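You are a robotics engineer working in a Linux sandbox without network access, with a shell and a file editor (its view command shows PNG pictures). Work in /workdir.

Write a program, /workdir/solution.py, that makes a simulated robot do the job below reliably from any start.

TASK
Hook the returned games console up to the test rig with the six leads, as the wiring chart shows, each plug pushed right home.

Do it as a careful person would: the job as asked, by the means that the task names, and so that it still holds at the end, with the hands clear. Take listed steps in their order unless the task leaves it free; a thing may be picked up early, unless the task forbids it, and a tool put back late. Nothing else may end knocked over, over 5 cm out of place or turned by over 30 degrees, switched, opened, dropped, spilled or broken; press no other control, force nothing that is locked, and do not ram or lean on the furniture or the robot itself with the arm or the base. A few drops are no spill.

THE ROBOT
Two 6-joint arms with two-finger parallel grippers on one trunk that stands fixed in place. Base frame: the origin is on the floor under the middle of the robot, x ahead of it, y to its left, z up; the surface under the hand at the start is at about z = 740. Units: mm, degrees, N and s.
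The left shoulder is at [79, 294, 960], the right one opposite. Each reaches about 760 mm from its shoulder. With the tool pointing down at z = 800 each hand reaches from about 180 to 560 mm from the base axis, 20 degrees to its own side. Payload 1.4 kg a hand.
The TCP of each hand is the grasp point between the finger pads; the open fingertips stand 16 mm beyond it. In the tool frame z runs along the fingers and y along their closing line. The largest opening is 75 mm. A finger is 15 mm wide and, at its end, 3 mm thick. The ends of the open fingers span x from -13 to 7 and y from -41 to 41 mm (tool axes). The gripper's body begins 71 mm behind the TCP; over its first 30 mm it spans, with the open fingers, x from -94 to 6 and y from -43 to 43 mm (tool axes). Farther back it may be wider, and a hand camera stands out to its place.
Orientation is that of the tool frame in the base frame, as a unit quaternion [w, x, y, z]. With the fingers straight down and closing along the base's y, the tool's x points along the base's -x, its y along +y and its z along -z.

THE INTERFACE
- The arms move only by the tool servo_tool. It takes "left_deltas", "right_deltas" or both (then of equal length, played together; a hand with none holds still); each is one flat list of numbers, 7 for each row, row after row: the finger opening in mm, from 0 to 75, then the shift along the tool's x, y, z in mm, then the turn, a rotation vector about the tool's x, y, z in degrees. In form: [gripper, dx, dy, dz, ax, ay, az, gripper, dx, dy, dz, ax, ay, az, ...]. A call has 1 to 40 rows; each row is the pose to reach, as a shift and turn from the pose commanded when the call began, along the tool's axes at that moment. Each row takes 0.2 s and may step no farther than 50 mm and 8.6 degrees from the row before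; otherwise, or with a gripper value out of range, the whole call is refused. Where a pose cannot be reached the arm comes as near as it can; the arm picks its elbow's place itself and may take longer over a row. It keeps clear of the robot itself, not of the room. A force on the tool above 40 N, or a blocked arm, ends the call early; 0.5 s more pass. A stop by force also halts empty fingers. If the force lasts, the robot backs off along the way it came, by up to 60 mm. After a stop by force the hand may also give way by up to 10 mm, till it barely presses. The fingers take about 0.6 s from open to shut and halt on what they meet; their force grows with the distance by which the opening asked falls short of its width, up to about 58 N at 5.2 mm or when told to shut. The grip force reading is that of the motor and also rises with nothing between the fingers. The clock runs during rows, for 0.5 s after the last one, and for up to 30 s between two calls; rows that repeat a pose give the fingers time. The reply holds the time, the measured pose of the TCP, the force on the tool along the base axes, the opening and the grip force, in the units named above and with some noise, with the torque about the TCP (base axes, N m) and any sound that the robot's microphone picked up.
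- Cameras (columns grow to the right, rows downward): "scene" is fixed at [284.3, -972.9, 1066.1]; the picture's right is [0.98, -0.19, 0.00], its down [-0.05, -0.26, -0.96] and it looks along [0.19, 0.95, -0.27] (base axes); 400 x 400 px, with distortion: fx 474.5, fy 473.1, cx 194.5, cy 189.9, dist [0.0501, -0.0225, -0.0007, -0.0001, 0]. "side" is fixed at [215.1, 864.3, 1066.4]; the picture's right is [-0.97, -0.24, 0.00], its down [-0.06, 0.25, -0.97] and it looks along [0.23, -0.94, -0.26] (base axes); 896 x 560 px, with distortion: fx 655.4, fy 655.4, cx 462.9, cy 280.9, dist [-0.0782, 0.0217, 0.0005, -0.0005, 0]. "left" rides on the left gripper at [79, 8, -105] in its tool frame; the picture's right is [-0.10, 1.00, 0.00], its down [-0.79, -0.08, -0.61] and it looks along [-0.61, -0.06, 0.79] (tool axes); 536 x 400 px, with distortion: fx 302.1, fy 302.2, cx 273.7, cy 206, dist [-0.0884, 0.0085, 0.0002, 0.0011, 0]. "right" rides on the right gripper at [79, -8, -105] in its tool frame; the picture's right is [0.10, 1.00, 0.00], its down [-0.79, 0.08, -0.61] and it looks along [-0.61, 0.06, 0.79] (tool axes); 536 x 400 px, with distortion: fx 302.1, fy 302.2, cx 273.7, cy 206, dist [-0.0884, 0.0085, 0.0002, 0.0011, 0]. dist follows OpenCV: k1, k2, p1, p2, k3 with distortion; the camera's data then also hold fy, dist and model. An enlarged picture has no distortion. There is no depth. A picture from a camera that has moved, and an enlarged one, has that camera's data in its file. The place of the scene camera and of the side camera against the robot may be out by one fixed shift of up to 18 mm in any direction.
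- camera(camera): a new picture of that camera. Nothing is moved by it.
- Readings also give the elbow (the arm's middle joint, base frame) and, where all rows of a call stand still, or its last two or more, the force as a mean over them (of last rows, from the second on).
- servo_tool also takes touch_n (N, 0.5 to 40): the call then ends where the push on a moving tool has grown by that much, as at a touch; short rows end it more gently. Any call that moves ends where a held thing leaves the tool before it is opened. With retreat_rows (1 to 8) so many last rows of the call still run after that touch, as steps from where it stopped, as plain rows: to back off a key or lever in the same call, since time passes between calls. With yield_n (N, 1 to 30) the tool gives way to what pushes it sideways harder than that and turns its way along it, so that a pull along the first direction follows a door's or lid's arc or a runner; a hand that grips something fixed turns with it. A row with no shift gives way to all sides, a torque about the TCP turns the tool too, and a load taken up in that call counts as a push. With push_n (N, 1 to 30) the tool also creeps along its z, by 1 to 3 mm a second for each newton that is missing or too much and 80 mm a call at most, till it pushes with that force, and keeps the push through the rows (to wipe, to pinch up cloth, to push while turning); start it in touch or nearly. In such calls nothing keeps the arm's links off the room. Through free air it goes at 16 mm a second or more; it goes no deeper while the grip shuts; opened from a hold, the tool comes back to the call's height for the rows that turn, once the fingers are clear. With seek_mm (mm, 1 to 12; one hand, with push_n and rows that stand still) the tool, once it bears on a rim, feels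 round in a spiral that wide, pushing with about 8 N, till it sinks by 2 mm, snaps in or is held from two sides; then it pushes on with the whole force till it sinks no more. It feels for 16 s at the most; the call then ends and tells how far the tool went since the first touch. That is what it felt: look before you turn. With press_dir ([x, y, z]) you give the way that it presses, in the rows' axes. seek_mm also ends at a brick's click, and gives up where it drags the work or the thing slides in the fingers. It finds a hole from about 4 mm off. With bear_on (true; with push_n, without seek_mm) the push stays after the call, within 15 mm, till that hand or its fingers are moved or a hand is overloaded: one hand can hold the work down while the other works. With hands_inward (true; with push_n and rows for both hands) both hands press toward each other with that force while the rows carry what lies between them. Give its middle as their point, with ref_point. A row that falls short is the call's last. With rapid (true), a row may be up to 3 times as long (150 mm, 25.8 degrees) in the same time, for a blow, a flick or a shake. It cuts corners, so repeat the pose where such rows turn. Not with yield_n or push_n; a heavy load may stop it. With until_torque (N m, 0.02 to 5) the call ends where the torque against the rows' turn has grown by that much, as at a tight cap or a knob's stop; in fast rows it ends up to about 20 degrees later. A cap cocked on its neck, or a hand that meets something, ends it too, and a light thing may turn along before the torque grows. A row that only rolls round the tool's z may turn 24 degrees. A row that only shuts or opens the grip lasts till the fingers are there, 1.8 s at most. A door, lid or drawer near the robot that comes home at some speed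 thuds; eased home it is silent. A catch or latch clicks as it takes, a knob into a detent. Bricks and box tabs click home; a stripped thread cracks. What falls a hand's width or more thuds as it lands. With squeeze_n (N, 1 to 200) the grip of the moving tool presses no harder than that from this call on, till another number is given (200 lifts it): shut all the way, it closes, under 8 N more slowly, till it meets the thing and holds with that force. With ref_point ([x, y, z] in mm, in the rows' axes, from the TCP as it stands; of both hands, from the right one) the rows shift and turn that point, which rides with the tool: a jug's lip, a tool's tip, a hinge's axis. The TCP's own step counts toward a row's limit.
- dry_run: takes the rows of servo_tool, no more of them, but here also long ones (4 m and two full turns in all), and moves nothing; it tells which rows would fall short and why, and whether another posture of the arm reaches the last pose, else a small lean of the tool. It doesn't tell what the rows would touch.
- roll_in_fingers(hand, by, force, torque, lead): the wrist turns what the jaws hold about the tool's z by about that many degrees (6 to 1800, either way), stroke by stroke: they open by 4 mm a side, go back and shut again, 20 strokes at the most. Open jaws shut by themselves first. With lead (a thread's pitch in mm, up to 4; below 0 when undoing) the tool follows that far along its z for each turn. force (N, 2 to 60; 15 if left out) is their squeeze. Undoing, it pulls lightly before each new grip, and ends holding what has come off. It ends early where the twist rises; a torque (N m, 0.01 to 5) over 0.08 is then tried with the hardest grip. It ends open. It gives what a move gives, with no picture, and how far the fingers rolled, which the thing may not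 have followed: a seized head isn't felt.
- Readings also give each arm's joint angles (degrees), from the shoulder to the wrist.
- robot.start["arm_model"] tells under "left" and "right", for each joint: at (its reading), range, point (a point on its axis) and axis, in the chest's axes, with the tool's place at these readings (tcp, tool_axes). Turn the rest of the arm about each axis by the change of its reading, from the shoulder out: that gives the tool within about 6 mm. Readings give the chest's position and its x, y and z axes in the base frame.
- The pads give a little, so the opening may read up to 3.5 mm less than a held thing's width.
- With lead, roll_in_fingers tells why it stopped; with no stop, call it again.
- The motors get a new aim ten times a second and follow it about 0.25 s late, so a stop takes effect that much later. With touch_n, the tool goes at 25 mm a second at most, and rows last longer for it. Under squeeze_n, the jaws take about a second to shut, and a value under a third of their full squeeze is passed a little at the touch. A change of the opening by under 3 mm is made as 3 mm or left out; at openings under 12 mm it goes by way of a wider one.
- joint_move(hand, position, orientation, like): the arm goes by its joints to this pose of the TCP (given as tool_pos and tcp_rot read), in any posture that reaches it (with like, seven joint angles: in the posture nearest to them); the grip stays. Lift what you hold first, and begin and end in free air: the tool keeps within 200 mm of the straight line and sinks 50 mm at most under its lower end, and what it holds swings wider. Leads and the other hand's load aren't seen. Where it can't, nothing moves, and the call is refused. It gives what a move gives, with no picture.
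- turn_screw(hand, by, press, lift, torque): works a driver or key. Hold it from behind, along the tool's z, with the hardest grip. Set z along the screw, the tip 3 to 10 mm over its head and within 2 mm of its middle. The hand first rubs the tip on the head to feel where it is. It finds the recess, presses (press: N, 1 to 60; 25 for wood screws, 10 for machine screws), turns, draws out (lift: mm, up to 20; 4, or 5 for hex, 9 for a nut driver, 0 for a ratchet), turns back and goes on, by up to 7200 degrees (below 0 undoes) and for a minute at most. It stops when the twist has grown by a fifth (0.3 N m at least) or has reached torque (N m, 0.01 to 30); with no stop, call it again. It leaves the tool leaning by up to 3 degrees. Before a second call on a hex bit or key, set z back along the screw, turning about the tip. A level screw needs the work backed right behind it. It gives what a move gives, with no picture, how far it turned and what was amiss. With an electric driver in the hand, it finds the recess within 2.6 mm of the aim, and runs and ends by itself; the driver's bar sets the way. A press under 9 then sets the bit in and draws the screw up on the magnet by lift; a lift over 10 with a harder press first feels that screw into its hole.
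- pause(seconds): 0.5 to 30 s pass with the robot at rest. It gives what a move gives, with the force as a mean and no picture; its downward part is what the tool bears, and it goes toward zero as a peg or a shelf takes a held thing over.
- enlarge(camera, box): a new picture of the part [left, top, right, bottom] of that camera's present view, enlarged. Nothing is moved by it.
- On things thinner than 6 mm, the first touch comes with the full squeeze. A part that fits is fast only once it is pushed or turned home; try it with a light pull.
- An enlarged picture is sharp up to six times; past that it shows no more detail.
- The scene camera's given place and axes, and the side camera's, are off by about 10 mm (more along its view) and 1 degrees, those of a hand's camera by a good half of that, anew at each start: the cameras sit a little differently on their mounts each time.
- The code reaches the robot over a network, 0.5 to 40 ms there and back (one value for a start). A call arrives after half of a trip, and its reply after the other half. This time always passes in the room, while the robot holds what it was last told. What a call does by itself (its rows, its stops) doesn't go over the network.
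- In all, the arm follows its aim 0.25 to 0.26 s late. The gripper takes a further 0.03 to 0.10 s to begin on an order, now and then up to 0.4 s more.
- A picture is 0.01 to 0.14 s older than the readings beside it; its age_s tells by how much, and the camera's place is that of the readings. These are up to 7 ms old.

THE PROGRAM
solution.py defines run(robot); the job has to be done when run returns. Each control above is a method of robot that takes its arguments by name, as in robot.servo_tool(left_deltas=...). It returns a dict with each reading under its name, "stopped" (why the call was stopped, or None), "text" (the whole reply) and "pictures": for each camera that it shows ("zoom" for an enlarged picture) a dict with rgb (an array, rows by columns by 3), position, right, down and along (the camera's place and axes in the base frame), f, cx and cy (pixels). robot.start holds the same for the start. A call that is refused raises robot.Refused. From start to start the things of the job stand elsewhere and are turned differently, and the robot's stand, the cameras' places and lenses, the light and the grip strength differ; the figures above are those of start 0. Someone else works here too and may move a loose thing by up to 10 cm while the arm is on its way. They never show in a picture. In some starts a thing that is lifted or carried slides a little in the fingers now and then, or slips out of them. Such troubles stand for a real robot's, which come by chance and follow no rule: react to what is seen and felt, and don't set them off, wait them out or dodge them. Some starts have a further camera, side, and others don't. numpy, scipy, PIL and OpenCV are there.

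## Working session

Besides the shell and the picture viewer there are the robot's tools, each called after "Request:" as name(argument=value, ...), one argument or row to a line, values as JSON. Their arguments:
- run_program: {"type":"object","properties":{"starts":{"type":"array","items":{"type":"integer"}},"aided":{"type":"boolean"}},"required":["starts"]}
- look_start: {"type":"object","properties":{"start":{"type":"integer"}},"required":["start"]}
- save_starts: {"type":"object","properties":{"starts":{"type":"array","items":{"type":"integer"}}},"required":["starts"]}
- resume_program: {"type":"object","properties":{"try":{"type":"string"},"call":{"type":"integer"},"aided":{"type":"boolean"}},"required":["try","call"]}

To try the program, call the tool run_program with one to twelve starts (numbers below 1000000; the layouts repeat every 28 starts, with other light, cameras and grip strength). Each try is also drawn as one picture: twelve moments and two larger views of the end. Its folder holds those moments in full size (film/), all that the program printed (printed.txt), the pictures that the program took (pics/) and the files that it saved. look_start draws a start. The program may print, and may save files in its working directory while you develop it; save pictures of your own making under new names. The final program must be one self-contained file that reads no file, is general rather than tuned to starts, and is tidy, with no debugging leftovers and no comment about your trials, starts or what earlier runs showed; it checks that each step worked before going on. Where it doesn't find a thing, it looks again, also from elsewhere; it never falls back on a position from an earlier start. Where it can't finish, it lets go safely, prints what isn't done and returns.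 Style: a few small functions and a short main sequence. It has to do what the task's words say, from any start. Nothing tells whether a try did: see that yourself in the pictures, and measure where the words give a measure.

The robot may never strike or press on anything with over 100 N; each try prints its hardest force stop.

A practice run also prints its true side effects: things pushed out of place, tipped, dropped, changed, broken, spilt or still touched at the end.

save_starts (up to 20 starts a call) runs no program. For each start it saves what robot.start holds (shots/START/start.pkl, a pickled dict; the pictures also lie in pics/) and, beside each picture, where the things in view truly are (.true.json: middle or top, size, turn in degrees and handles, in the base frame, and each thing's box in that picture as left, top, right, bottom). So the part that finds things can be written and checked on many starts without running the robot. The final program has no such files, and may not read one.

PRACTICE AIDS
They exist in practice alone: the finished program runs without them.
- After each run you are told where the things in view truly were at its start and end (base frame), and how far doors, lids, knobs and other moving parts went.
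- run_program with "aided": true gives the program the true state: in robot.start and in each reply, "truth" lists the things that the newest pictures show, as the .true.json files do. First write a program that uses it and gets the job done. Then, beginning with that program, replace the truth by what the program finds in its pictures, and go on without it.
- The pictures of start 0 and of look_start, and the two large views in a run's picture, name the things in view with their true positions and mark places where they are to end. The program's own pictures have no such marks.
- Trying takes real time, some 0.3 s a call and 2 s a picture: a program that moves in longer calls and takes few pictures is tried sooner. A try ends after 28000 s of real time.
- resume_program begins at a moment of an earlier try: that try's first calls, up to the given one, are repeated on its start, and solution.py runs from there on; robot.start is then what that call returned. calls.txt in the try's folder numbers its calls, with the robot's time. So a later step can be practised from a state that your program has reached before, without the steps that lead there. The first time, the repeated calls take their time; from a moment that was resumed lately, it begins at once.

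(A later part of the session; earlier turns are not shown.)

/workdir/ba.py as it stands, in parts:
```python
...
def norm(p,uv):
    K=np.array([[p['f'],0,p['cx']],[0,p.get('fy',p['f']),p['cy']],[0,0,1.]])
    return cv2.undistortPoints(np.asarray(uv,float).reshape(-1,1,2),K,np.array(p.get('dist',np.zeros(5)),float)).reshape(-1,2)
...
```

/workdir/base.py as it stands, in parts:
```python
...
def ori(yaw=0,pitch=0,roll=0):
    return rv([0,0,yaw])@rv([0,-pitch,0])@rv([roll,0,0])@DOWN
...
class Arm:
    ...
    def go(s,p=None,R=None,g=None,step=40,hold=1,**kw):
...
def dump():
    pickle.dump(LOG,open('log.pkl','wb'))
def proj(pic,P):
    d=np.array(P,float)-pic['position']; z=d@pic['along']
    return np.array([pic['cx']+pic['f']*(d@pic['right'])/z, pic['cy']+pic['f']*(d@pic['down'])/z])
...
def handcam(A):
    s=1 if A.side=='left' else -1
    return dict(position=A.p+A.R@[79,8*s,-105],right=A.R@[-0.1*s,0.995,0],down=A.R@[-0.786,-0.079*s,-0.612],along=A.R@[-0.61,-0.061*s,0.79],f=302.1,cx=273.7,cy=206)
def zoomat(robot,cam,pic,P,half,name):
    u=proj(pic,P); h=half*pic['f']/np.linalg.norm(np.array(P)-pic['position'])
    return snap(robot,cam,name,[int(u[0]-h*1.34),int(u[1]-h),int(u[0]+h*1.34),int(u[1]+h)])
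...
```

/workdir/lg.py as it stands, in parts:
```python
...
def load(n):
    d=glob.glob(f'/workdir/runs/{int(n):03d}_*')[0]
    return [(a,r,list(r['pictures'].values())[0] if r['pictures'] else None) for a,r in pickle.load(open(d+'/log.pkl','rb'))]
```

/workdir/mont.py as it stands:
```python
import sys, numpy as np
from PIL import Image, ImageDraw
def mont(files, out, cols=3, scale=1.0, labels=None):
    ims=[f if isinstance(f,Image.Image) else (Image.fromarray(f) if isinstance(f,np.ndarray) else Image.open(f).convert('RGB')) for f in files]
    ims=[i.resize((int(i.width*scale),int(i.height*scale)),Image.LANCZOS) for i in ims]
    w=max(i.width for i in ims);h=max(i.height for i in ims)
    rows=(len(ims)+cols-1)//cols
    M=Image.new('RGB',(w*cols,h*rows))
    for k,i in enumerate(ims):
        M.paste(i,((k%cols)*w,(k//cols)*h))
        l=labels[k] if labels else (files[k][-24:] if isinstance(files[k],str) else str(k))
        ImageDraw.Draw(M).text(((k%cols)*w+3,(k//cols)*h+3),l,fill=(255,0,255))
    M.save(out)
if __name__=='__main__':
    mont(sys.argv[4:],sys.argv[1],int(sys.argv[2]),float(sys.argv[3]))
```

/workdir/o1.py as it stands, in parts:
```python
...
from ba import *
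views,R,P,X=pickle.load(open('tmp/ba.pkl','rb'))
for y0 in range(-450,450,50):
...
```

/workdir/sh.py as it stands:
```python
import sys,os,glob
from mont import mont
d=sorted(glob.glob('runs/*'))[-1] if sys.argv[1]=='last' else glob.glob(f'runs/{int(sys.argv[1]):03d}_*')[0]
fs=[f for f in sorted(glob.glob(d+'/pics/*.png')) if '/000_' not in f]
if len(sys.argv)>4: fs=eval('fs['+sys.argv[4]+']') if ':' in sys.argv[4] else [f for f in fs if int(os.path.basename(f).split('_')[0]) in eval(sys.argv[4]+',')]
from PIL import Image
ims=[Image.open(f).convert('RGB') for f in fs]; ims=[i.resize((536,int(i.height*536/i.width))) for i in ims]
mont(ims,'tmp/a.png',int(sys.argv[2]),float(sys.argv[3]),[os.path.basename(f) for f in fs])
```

View /workdir/tmp/a.png

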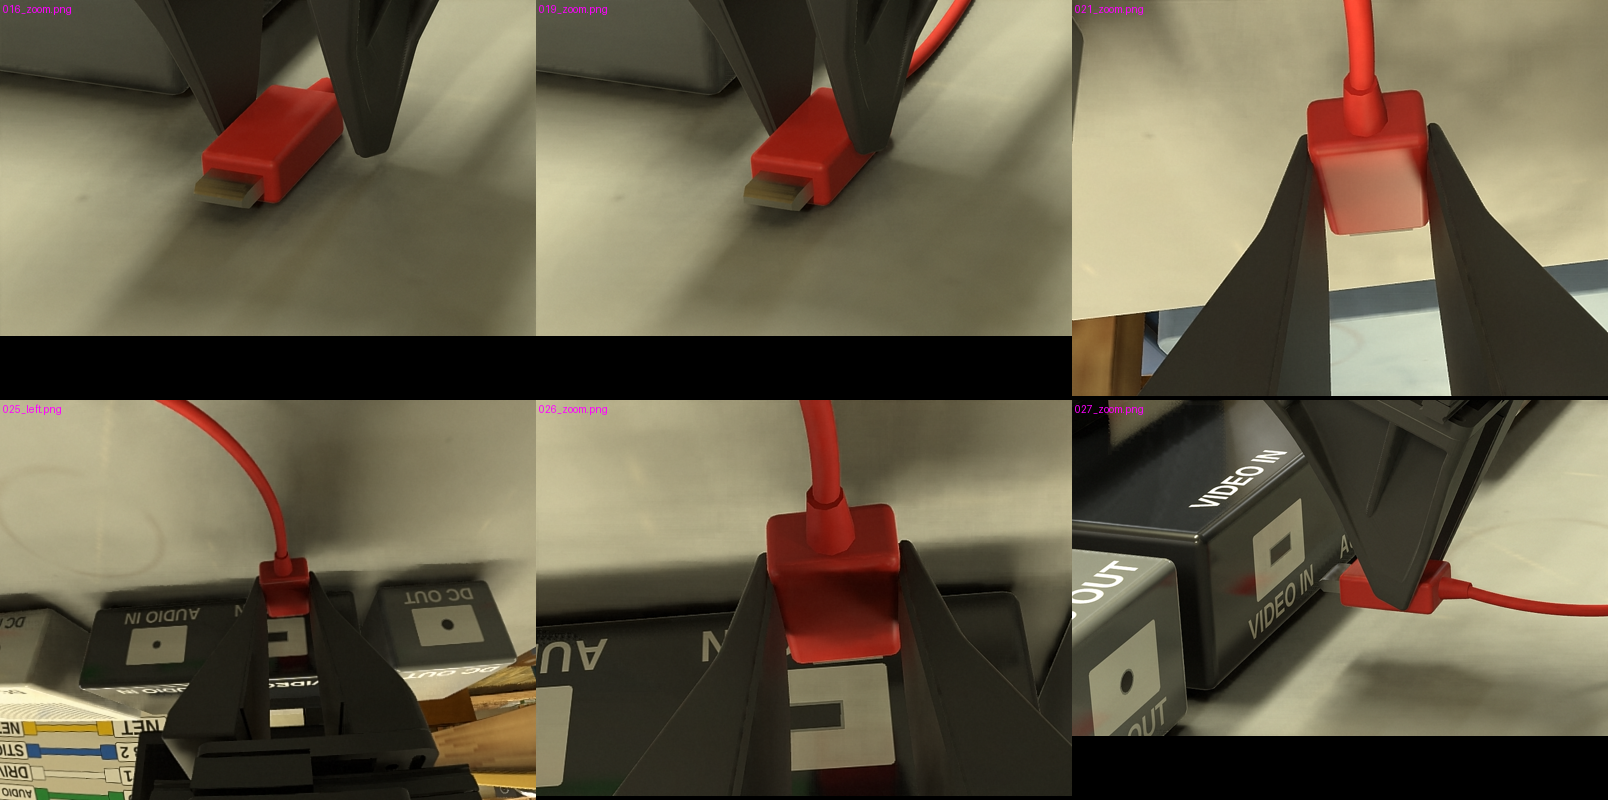

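```bash
cd /workdir; python3 -c "
import cv2,PIL,scipy,numpy;print(cv2.__version__,PIL.__version__,scipy.__version__,numpy.__version__)"
cat > dv.py <<'EOF'
import numpy as np,cv2
from scipy.spatial.transform import Rotation as Rot
np.set_printoptions(precision=2,suppress=True,linewidth=170)
def axes(p):
    M=np.array([p['right'],p['down'],p['along']]).T; u,_,v=np.linalg.svd(M); return u@v
def pix(p,d):
    n=d[...,:2]/d[...,2:]
    if 'dist' in p:
        k1,k2,p1,p2,_=p['dist']; x,y=n[...,0],n[...,1]; r2=x*x+y*y; k=1+k1*r2+k2*r2*r2
        n=np.stack([x*k+2*p1*x*y+p2*(r2+2*x*x),y*k+p1*(r2+2*y*y)+2*p2*x*y],-1)
    return n*[p['f'],p.get('fy',p['f'])]+[p['cx'],p['cy']]
def samp(im,uv):
    uv=uv.astype(np.float32); return cv2.remap(im,uv[...,0],uv[...,1],cv2.INTER_CUBIC,borderMode=cv2.BORDER_REPLICATE)
def edges(im,uv,n,reach,sign):
    s=np.arange(-reach-1,reach+1.01,0.25)
    pr=samp(im,uv[:,None]+s[None,:,None]*n[:,None])
    g=pr[:,4:]-pr[:,:-4]; s=s[2:-2]
    sc=np.where(sign[:,None]==0,np.linalg.norm(g,axis=2)*1.7,sign[:,None]*g.sum(2))
    k=(sc*np.exp(-(s/reach)**2*.5)).argmax(1)
    for _ in range(3):
        w=np.maximum(sc-0.5*sc[np.arange(len(k)),k][:,None],0)*(abs(s[None]-s[k][:,None])<2.5)
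    return (w*s).sum(1)/(w.sum(1)+1e-9), sc[np.arange(len(k)),k]
def rect(w,h,step=2.):
    P=[];T=[]
    for a in np.linspace(-.4,.4,max(2,int(w/step))): P+=[(a,.5),(a,-.5)];T+=[(0,1),(0,-1)]
    for a in np.linspace(-.35,.35,max(2,int(h/step))): P+=[(.5,a),(-.5,a)];T+=[(1,0),(-1,0)]
    return np.array(P),np.array(T,float)
def circ():
    a=np.arange(10)*np.pi/5; T=np.c_[np.cos(a),np.sin(a)]; return T*.5,T
EOF
cat > ba2.py <<'EOF'
from dv import *
import pickle
from scipy.optimize import least_squares
views,R0,P0,X=pickle.load(open('tmp/ba.pkl','rb'))
Rk=np.array([axes(s) for s,z in views]);Pk=np.array([s['position'] for s,z in views])
G=dict(x0=538,y0=371,a0=0,x1=537,y1=229,a1=0,x2=530.3,y2=-39,a2=1,x3=536,y3=-252,a3=0,x4=537,y4=-350,a4=0,x5=537,y5=-452,a5=0,h=775,hc=775,sp=75,pw=38,ph=24,
 w0=7,w1=15.5,h1=6,w2=4.5,w3=13.5,h3=6,w5=13,h5=9.5,c0=112.5,c1=67.5,c2=22.5,c3=-22.5,c4=-67.5,c5=-112.5)
keys=list(G); g0=np.array([G[k] for k in keys],float)
sig=np.array([1e-2 if k in('c0','c5') else 1 if k[0]=='a' else 10 for k in keys])
def model(g):
    G=dict(zip(keys,g)); out=[]
    dims=[(G['w0'],G['w0']),(G['w1'],G['h1']),(G['w2'],G['w2']),(G['w3'],G['h3']),(G['w3'],G['h3']),(G['w5'],G['h5'])]
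    d0=[(7,7),(15,6),(4,4),(13,6),(13,6),(13,9)]
    for b,off,t in [(0,0,0),(1,G['sp']/2,1),(1,-G['sp']/2,2),(3,0,3),(4,0,4),(5,0,5)]+[(2,G[f'c{i}'],i) for i in range(6)]:
        a=np.radians(G[f'a{b}']); e=np.array([[-np.sin(a),np.cos(a),0],[0,0,1]]); c=np.array([G[f'x{b}'],G[f'y{b}'],G['hc' if b==2 else 'h']])+off*e[0]
        fs=[(*(circ() if t in(0,2) else rect(*d0[t])),dims[t],1)]+([(*rect(38,24),(G['pw'],G['ph']),-1)] if b!=2 else [])
        for p,n,d,s in fs: out.append(np.c_[c+(p*d)@e,n@e,np.full(len(p),s)])
    return np.vstack(out)
def finger(p,uv):
    # mask from median darkness
    return FM[p['side']][np.clip(uv[:,1].astype(int),0,399),np.clip(uv[:,0].astype(int),0,535)]
FM={}
for k,sl in (('l',slice(0,13)),('r',slice(13,26))):
    m=np.percentile([v[0]['rgb'].mean(2) for v in views[sl]],80,axis=0)<75; m[:160]=0
    FM[k]=cv2.dilate(m.astype(np.uint8),np.ones((7,7)))>0
for i,v in enumerate(views):
    for p in v: p['side']='l' if i<13 else 'r'; p['im']=cv2.GaussianBlur(p['rgb'].astype(np.float32),(0,0),0.6)
use=[i for i in range(26) if i not in (12,17)]
x=np.r_[g0,np.hstack([np.r_[P0[i]-Pk[i],Rot.from_matrix(R0[i]@Rk[i].T).as_rotvec()*200] for i in range(26)])]
ng=len(g0)
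def pose(x,i): d=x[ng+6*i:ng+6*i+6]; return Rot.from_rotvec(d[3:]/200).as_matrix()@Rk[i],Pk[i]+d[:3]
for it,reach in enumerate([4,4,3,2,1.5,1,1]):
    M=model(x[:ng]); obs=[]
    for i in use:
        R,P=pose(x,i); d=(M[:,:3]-P)@R; T=np.cross(M[:,3:6],[1,0,0])
        us=pix(views[i][0],d)
        for p in views[i]:
            uv=pix(p,d); t=pix(p,d+T@R*.1)-uv; n=t[:,::-1]*[1,-1]; n/=np.linalg.norm(n,axis=1)[:,None]; n*=np.sign(((pix(p,d+M[:,3:6]@R*.1)-uv)*n).sum(1))[:,None]
            ok=(d[:,2]>80)&(abs(d[:,0]/d[:,2])<1)&(uv>5).all(1)&(uv<np.array(p['rgb'].shape[1::-1])-5).all(1)&~finger(p,us)
            k=np.where(ok)[0]
            if len(k)<5: continue
            s,st=edges(p['im'],uv[k],n[k],max(1.5,reach*p['f']/200),M[k,6]); g=st>12
            obs.append((i,p,k[g],(uv[k]+s[:,None]*n[k])[g],n[k][g]))
    def res(x):
        M=model(x[:ng]); r=[]
        for i,p,k,uv,n in obs:
            R,P=pose(x,i); r.append(((pix(p,(M[k,:3]-P)@R)-uv)*n).sum(1))
        return np.r_[np.hstack(r),(x[:ng]-g0)/sig*.3,x[ng:]*.05]
    for _ in range(3):
        r=res(x); J=np.array([(res(x+1e-3*e)-r)/1e-3 for e in np.eye(len(x))]).T
        w=1/(1+(r/(reach*.5))**2); w[-len(x):]=1
        x=x-np.linalg.solve(J.T@(J*w[:,None]),J.T@(w*r))
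    print(len(r),np.median(abs(r)),(abs(r)<.5).mean())
print({k:round(float(v),2) for k,v in zip(keys,x)})
d=x[ng:].reshape(-1,6); print(np.c_[np.arange(26),Pk,d[:,:3],np.degrees(d[:,3:]/200)].round(1))
pickle.dump((views,[pose(x,i) for i in range(26)],dict(zip(keys,x)),FM),open('tmp/ba2.pkl','wb'))
EOF
time python3 ba2.py
```

```text
4.12.0 12.3.0 1.16.1 2.3.5
6445 0.4909631904143243 0.5058184639255237
6824 0.43314155585740555 0.5533411488862837
6751 0.3808712344565937 0.6130943563916457
6687 0.3513794432007922 0.6400478540451623
6631 0.3359174669712538 0.6600814356808927
6539 0.3156998382149485 0.6825202630371616
6544 0.30973061141925173 0.683679706601467
{'x0': 513.82, 'y0': 366.77, 'a0': -0.75, 'x1': 513.41, 'y1': 228.13, 'a1': 0.03, 'x2': 516.72, 'y2': -33.2, 'a2': 1.02, 'x3': 522.63, 'y3': -237.51, 'a3': 0.31, 'x4': 522.72, 'y4': -333.6, 'a4': 0.2, 'x5': 522.74, 'y5': -431.21, 'a5': -0.14, 'h': 769.4, 'hc': 772.31, 'sp': 72.26, 'pw': 36.67, 'ph': 24.2, 'w0': 6.75, 'w1': 15.39, 'h1': 5.84, 'w2': 4.79, 'w3': 13.34, 'h3': 6.04, 'w5': 13.0, 'h5': 9.27, 'c0': 112.5, 'c1': 66.87, 'c2': 21.37, 'c3': -23.68, 'c4': -68.28, 'c5': -112.5}
[[   0.   333.   446.9  933.4    9.3  -13.1   35.9   -0.5    9.6    0. ]
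 [   1.   337.   370.4  928.7    5.3  -10.5   32.1    0.1    8.8    0.3]
 [   2.   338.5  290.   927.9   17.8  -12.4   33.5    1.5   11.2    0.7]
 [   3.   335.9  208.3  932.4   16.1   -4.1   27.3    1.3    9.9   -0.1]
 [   4.   334.2  129.1  932.6    1.3    2.9   10.2    1.3    5.1   -0.4]
 [   5.   334.8   49.6  935.3  -15.9    1.7  -11.7    1.9   -1.1    0.3]
 [   6.   336.2  -30.2  935.2   -5.6    0.3   -5.     2.6    1.8    0.9]
 [   7.   343.5  -27.8  998.2   -1.     1.1   -6.3    1.7    2.2   -0.1]
 [   8.   351.6  138.6 1000.8   -3.    -1.     1.6    1.2    3.4   -0.2]
 [   9.   346.3  172.9 1001.5   22.6   -2.    17.2    0.5    8.6   -0.2]
 [  10.   352.6  339.2 1001.9   11.5   -6.3   20.6   -0.5    7.8   -0.4]
 [  11.   343.2  373.4 1005.9    5.5  -29.6   16.8    4.1    5.1   -0.2]
 [  12.   351.   499.6 1006.9    0.     0.     0.     0.     0.     0. ]
 [  13.   337.5   32.4  932.8  -11.1  -10.5  -14.2   -2.     0.     2.2]
 [  14.   336.9  -43.9  928.2   -4.9   -8.5  -11.2   -1.9    1.9    2.5]
 [  15.   338.7 -125.3  926.7   -1.6   -1.2  -11.    -2.1    2.7    2. ]
 [  16.   337.3 -204.8  927.1    1.9    4.    -8.    -1.9    4.1    1.9]
 [  17.   336.5 -285.2  925.7    0.     0.     0.     0.     0.     0. ]
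 [  18.   334.3 -364.3  926.5    1.6   14.2  -11.3   -1.2    3.8    1.8]
 [  19.   333.6 -444.9  931.3    2.6   21.4  -12.8   -1.     3.7    1.2]
 [  20.   347.5 -499.  1004.6    5.3   20.3  -18.3   -0.3    2.7    1.7]
 [  21.   346.1 -373.5 1002.    -3.3   17.   -17.6   -0.7    3.     1.6]
 [  22.   352.6 -338.5 1001.2    2.6    6.5  -16.3   -0.6    2.5    2.4]
 [  23.   345.2 -174.  1005.7   -5.3    3.3  -16.9   -1.5    2.5    1.9]
 [  24.   351.7 -139.3 1006.6   -0.8   -4.1  -16.6   -1.3    0.8    2.4]
 [  25.   346.7   25.3 1008.   -13.4   -8.5  -15.    -1.7    0.8    2.5]]
real	0m10.016s
user	0m12.018s
sys	0m0.384s
```

```bash
cd /workdir; cat > o2.py <<'EOF'
from dv import *
import pickle
views,poses,G,FM=pickle.load(open('tmp/ba2.pkl','rb'))
views,R,P,X=pickle.load(open('tmp/ba.pkl','rb'))
def face(i,x,y0,y1,k=1):
    y,z=np.meshgrid(np.arange(y0,y1,-.2),np.arange(805,740,-.2))
    p=views[i][k]; im=samp(p['rgb'],pix(p,(np.stack([np.full_like(y,x),y,z],-1)-P[i])@R[i]))
    im=(255*(im/255)**.6).astype(np.uint8)
    for yy in range(y0,y1,-10): cv2.line(im,((y0-yy)*5,0),((y0-yy)*5,6),(255,0,255)); cv2.putText(im,str(yy),((y0-yy)*5,16),0,.3,(255,0,255))
    for zz in range(800,740,-10): cv2.line(im,(0,(805-zz)*5),(6,(805-zz)*5),(255,0,255)); cv2.putText(im,str(zz),(8,(805-zz)*5),0,.3,(255,0,255))
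    return im
out=np.vstack([np.hstack([face(1,538.5,430,300),face(3,537,280,150)]),np.hstack([face(5,529,110,-20),face(15,531,-50,-180)]),np.hstack([face(16,535,-160,-290),face(18,537,-300,-430)])])
cv2.imwrite('tmp/a.png',out[...,::-1])
EOF
python3 o2.py
```

```text
(no output)
```

View /workdir/tmp/a.png

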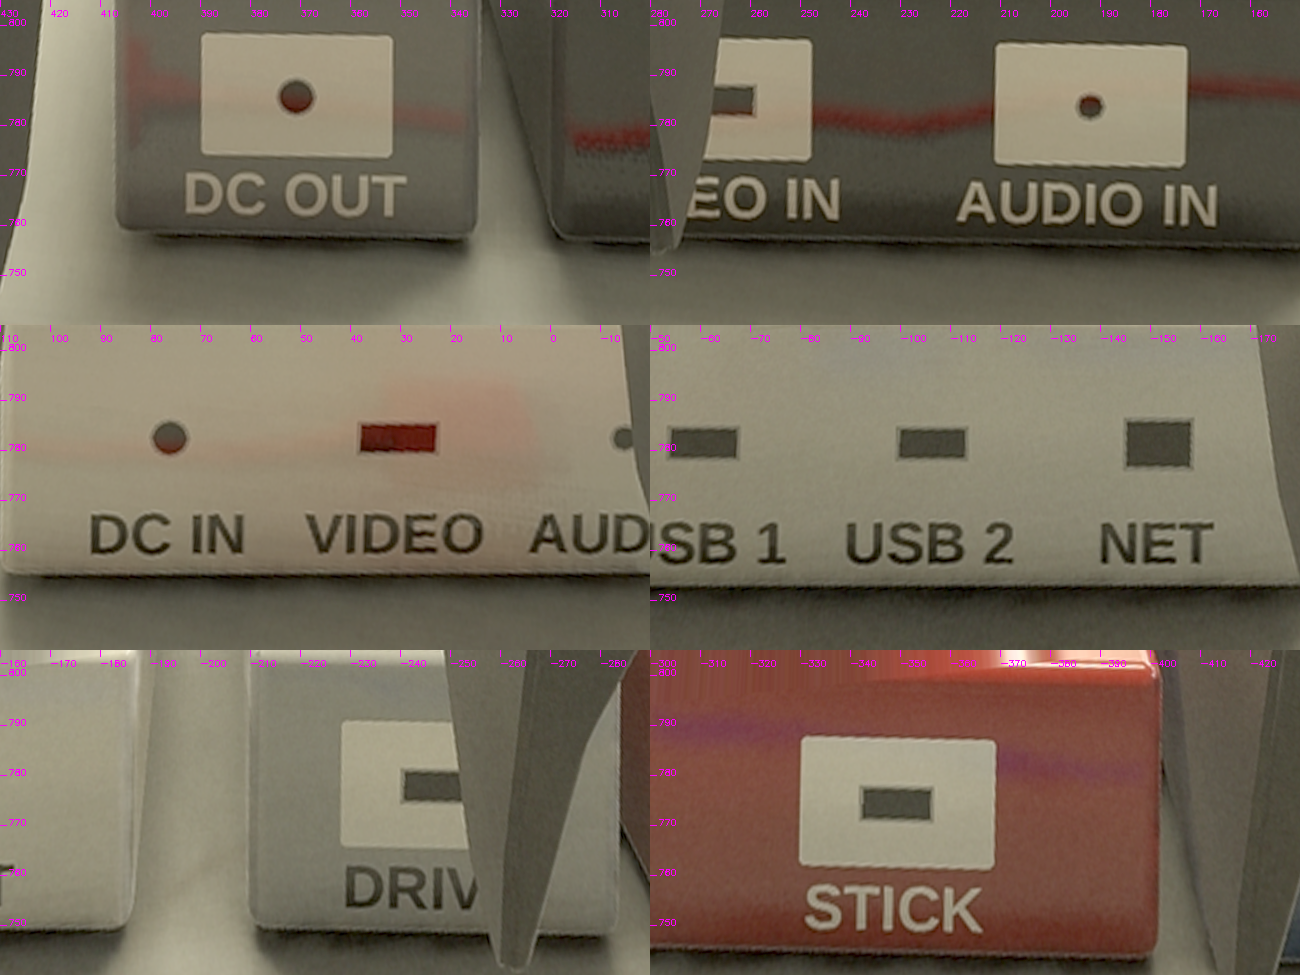

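```bash
cd /workdir; python3 - <<'EOF'
s=open('ba2.py').read()
s=s.replace("Rk=np.array([axes","Q=Rot.from_rotvec([-0.0135,0,0]).as_matrix(); R0=Q@R0; P0=(P0-[0,0,781])@Q.T+[0,0,778]\nRk=np.array([axes")
s=s.replace("h=775,hc=775","h=778,hc=778").replace("y1=229","y1=229.5").replace("y2=-39","y2=-38").replace("x3=536,y3=-252","x3=535,y3=-247").replace("y4=-350","y4=-349.5").replace("y5=-452","y5=-449")
s=s.replace("c0=112.5,c1=67.5,c2=22.5,c3=-22.5,c4=-67.5,c5=-112.5","c0=114,c1=68.4,c2=22.8,c3=-22.8,c4=-68.4,c5=-114").replace("1e-2 if k in('c0','c5') else ","").replace("[4,4,3,2,1.5,1,1]","[3,3,2,2,1.5,1,1]")
open('ba2.py','w').write(s)
EOF
python3 ba2.py
```

```text
6936 0.207814271021108 0.888840830449827
7006 0.19829523479128708 0.9199257779046531
7006 0.1966416250737793 0.9240650870682272
7007 0.1975673126319729 0.9215070643642073
6995 0.19573135417829687 0.9240886347390993
6993 0.1897858840562957 0.9217789217789217
6995 0.1889019829306451 0.9193709792709078
{'x0': 530.98, 'y0': 370.59, 'a0': 0.18, 'x1': 531.69, 'y1': 228.87, 'a1': 0.23, 'x2': 527.17, 'y2': -39.45, 'a2': 1.26, 'x3': 531.43, 'y3': -249.34, 'a3': -0.14, 'x4': 531.25, 'y4': -348.86, 'a4': -0.02, 'x5': 530.93, 'y5': -450.42, 'a5': -0.38, 'h': 778.45, 'hc': 778.76, 'sp': 75.01, 'pw': 38.11, 'ph': 24.83, 'w0': 6.94, 'w1': 15.59, 'h1': 6.07, 'w2': 4.83, 'w3': 13.75, 'h3': 6.19, 'w5': 13.48, 'h5': 9.53, 'c0': 114.4, 'c1': 68.57, 'c2': 22.67, 'c3': -23.15, 'c4': -69.04, 'c5': -114.83}
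[[   0.   333.   446.9  933.4    3.4   -2.2    2.8   -1.7    1.7   -1. ]
 [   1.   337.   370.4  928.7    1.    -0.6    3.9   -1.2    1.7   -0.6]
 [   2.   338.5  290.   927.9    0.3    2.5    4.1   -0.8    1.6   -0.9]
 [   3.   335.9  208.3  932.4    0.3    3.1    4.7   -0.2    1.6   -0.9]
 [   4.   334.2  129.1  932.6   -0.3    3.4    3.2    0.3    1.3   -0.8]
 [   5.   334.8   49.6  935.3    0.9    4.     2.4    0.7    1.3   -0.8]
 [   6.   336.2  -30.2  935.2    2.3    5.     1.3    1.     1.4   -0.8]
 [   7.   343.5  -27.8  998.2    3.1    2.7    0.9    0.6    1.3   -0.9]
 [   8.   351.6  138.6 1000.8   -1.9    0.7    2.3    0.4    1.3   -0.8]
 [   9.   346.3  172.9 1001.5    0.4    0.9    3.4   -0.4    1.1   -0.7]
 [  10.   352.6  339.2 1001.9    0.4    5.9    0.2   -1.8    1.4   -1.5]
 [  11.   343.2  373.4 1005.9    3.9    2.     2.4   -1.8    1.    -1. ]
 [  12.   351.   499.6 1006.9    0.     0.     0.     0.     0.     0. ]
 [  13.   337.5   32.4  932.8    0.5   -7.8   -5.5   -3.4    0.8    1.1]
 [  14.   336.9  -43.9  928.2    0.5   -6.    -4.2   -3.3    1.3    1.1]
 [  15.   338.7 -125.3  926.7    0.2   -4.6   -2.3   -3.     1.8    1.3]
 [  16.   337.3 -204.8  927.1    1.1   -3.3   -0.5   -2.5    2.5    1.3]
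 [  17.   336.5 -285.2  925.7    0.     0.     0.     0.     0.     0. ]
 [  18.   334.3 -364.3  926.5    0.7    1.7   -0.1   -1.6    2.8    1.1]
 [  19.   333.6 -444.9  931.3    0.5    4.    -0.9   -1.1    2.7    0.9]
 [  20.   347.5 -499.  1004.6    2.6    1.8   -1.3   -0.7    2.     1.3]
 [  21.   346.1 -373.5 1002.    -4.5    3.    -2.4   -1.     2.4    1.2]
 [  22.   352.6 -338.5 1001.2    2.8   -1.5   -0.8   -1.6    2.     1.4]
 [  23.   345.2 -174.  1005.7   -4.    -2.6   -3.5   -2.1    1.9    1.4]
 [  24.   351.7 -139.3 1006.6    2.    -4.9   -2.8   -2.5    0.5    1.5]
 [  25.   346.7   25.3 1008.    -5.1   -5.1   -7.9   -2.9    0.6    1.5]]
```

```bash
cd /workdir; cat > e6.py <<'EOF'
def run(robot):
    L=Arm(robot,'left'); R=Arm(robot,'right')
    for A,P,n in ((L,[279,305,746],'black'),(L,[384,370,746],'green'),(L,[499,419,746],'red'),(R,[327,-351,745],'white'),(R,[483,-515,745],'blue'),(R,[351,-500,747],'yellow')):
        P=np.array(P,float); A.quiet=True
        Rr=ori(0,-20); A.go(P+[0,0,190]-Rr@[79,0,-105],Rr)
        zoomat(robot,A.side,handcam(A),P,36,n)
        Rr=ori(0,28) if P[0]>370 else ori(0,10); A.go(P+[-30,0,45] if P[0]>370 else P+[0,0,32],Rr)
        zoomat(robot,A.side,handcam(A),P,36,n)
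        A.go(A.cp+[0,0,70],ori())
    dump()
EOF
cat base.py e6.py > solution.py
```

```text
(no output)
```

Request:
run_program(
  starts=[0],
)

```text
start 0: the program ran to its end; ended at 28 s after 30 calls; force stops 0; side effects: none; picture: runs/009_start0/film.png
truly, at the start (base frame, mm): black lead middle [297.0, 97.0, 742.0]; black plug middle [279.0, 305.0, 746.0], turned 5.0 degrees; black plug middle [314.0, -110.0, 746.0], turned -175.0 degrees; red lead middle [497.0, 212.0, 742.0]; red plug middle [499.0, 419.0, 746.0], turned -1.0 degrees; red plug middle [495.0, 4.0, 746.0], turned 179.0 degrees; green lead middle [389.0, 202.0, 743.0]; green plug middle [384.0, 370.0, 746.0], turned 1.0 degrees; green plug middle [393.0, 34.0, 746.0], turned -179.0 degrees; white lead middle [349.0, -189.0, 742.0]; white plug middle [354.0, -26.0, 745.0], turned 1.0 degrees; white plug middle [327.0, -351.0, 745.0], turned 169.0 degrees; blue lead middle [467.0, -307.0, 742.0]; blue plug middle [451.0, -99.0, 745.0], turned 4.0 degrees; blue plug middle [483.0, -515.0, 745.0], turned -176.0 degrees; yellow lead middle [384.0, -291.0, 742.0]
truly, at the end (base frame, mm): black lead middle [297.0, 97.0, 742.0]; black plug middle [279.0, 305.0, 746.0], turned 5.0 degrees; black plug middle [314.0, -110.0, 746.0], turned -175.0 degrees; red lead middle [497.0, 212.0, 742.0]; red plug middle [499.0, 419.0, 746.0], turned -1.0 degrees; red plug middle [495.0, 4.0, 746.0], turned 179.0 degrees; green lead middle [389.0, 202.0, 743.0]; green plug middle [384.0, 370.0, 746.0], turned 1.0 degrees; green plug middle [393.0, 34.0, 746.0], turned -179.0 degrees; white lead middle [349.0, -189.0, 742.0]; white plug middle [354.0, -26.0, 745.0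], turned 1.0 degrees; white plug middle [327.0, -351.0, 745.0], turned 169.0 degrees; blue lead middle [467.0, -307.0, 742.0]; blue plug middle [451.0, -99.0, 745.0], turned 4.0 degrees; blue plug middle [483.0, -515.0, 745.0], turned -176.0 degrees; yellow lead middle [384.0, -291.0, 742.0]
```

```bash
cd /workdir; python3 sh.py last 4 0.9
```

```text
(no output)
```

View /workdir/tmp/a.png

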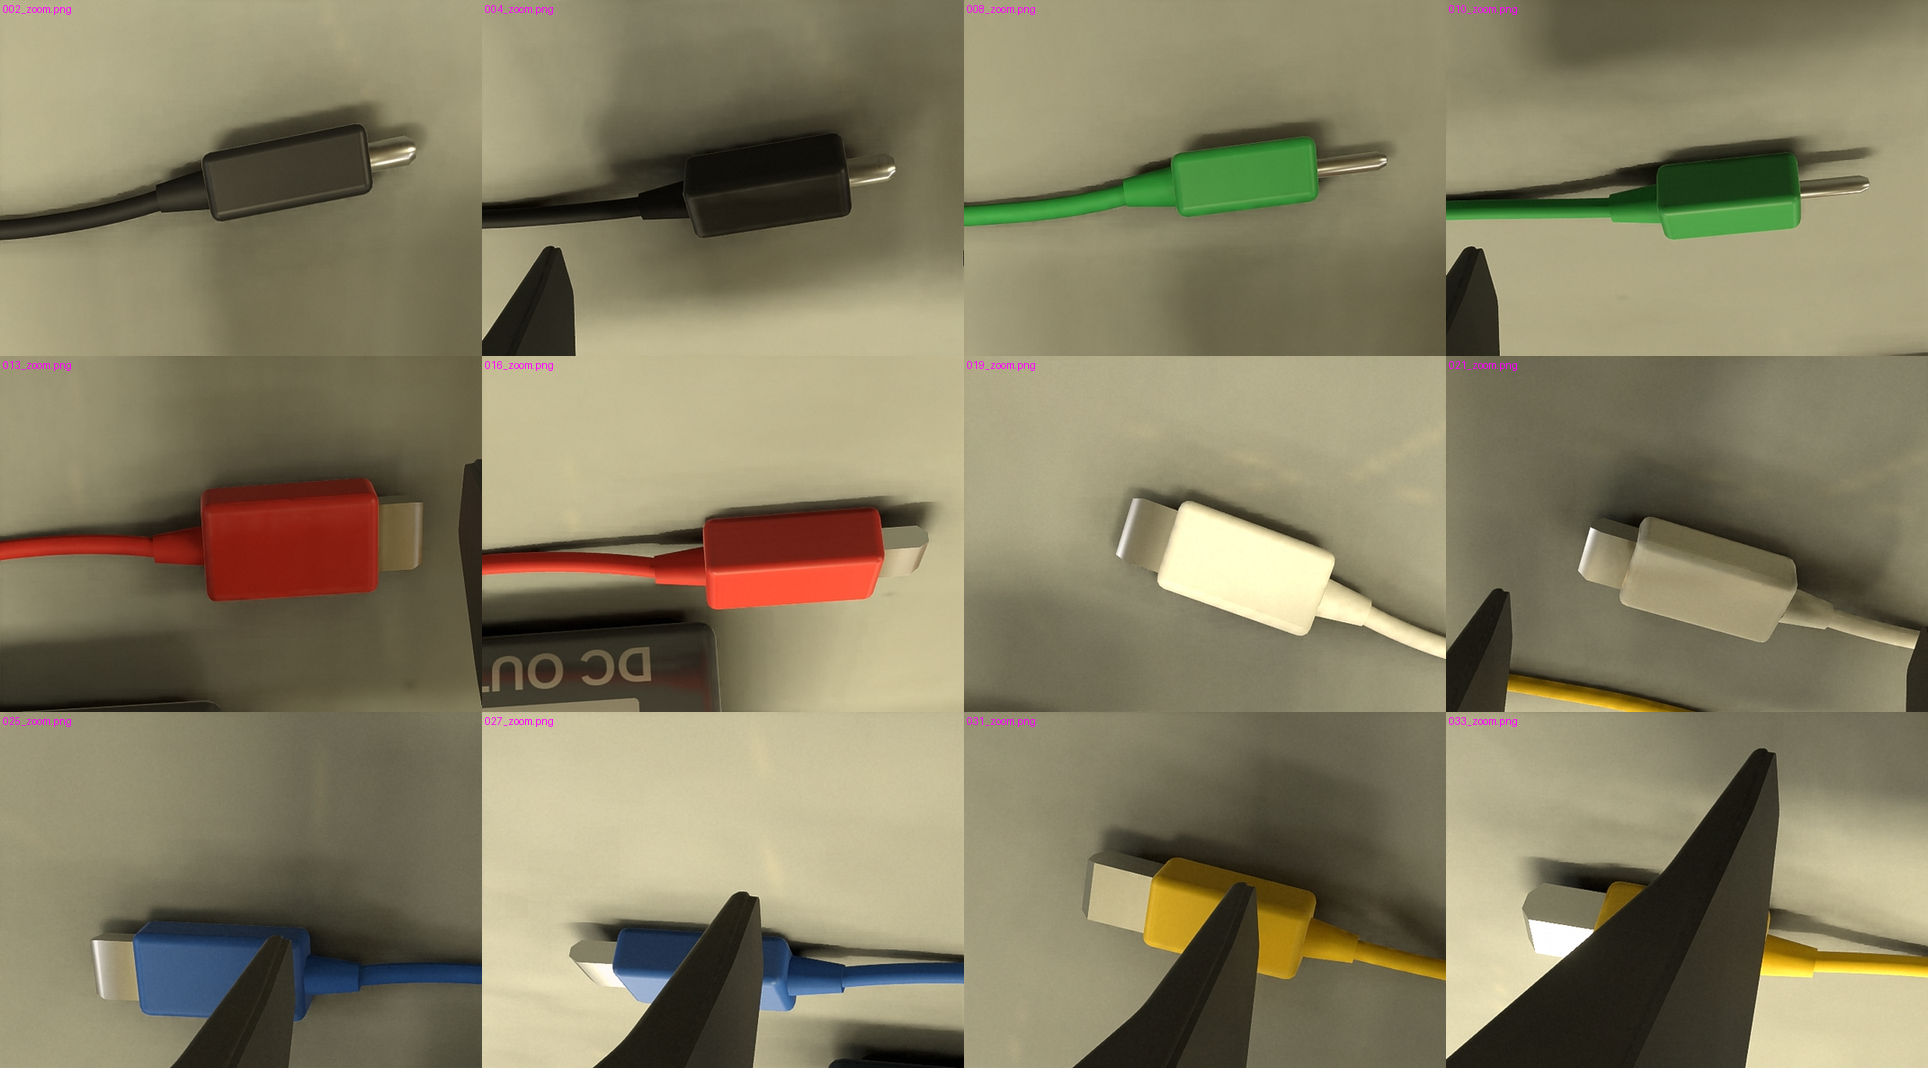

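```bash
cd /workdir; cat > o3.py <<'EOF'
from dv import *
import pickle,warnings
warnings.simplefilter('ignore')
views,poses,G,FM=pickle.load(open('tmp/ba2.pkl','rb'))
S=46/45.85
def mosaic(c,a,y0,y1,z0=36,z1=-38,st=.25):
    y,z=np.meshgrid(np.arange(y0,y1,-st),np.arange(z0,z1,-st)); a=np.radians(a)
    W=np.array(c)+np.stack([-np.sin(a)*y,np.cos(a)*y,z],-1)/S; out=[]
    for i in range(26):
        if i in(12,17): continue
        R,P=poses[i]; d=(W-P)@R; us=pix(views[i][0],d)
        p=views[i][1]; uv=pix(p,d); im=samp(p['im'],uv)
        ok=(d[...,2]>80)&(uv>2).all(-1)&(uv<np.array(p['rgb'].shape[1::-1])-3).all(-1)&~FM[p['side']][np.clip(us[...,1].astype(int),0,399),np.clip(us[...,0].astype(int),0,535)]
        if ok.any(): out.append(np.where(ok[...,None],im,np.nan))
    return np.nan_to_num(np.nanmean(out,0))
a=mosaic([531.3,0,778.5],0,420,130); b=mosaic([527.17,-39.68,778.5],1.26,160,-160); c=mosaic([531.3,0,778.5],0,-200,-510)
pickle.dump((a,b,c),open('tmp/mos.pkl','wb'))
rows=[]
for im,y0 in((a,420),(b,160),(c,-200)):
    g=im.mean(2); im=(255*(im/255).clip(0,1)**.6).astype(np.uint8)
    for yy in range(y0,y0-320,-10): cv2.line(im,((y0-yy)*4,0),((y0-yy)*4,6),(255,0,255)); cv2.putText(im,str(yy),((y0-yy)*4,16),0,.3,(255,0,255))
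    for zz in range(30,-40,-10): cv2.line(im,(0,(36-zz)*4),(6,(36-zz)*4),(255,0,255)); cv2.putText(im,str(zz),(8,(36-zz)*4),0,.3,(255,0,255))
    rows.append(np.pad(im,((0,0),(0,1280-im.shape[1]),(0,0))))
cv2.imwrite('tmp/a.png',np.vstack(rows)[...,::-1])
EOF
python3 o3.py
```

```text
(no output)
```

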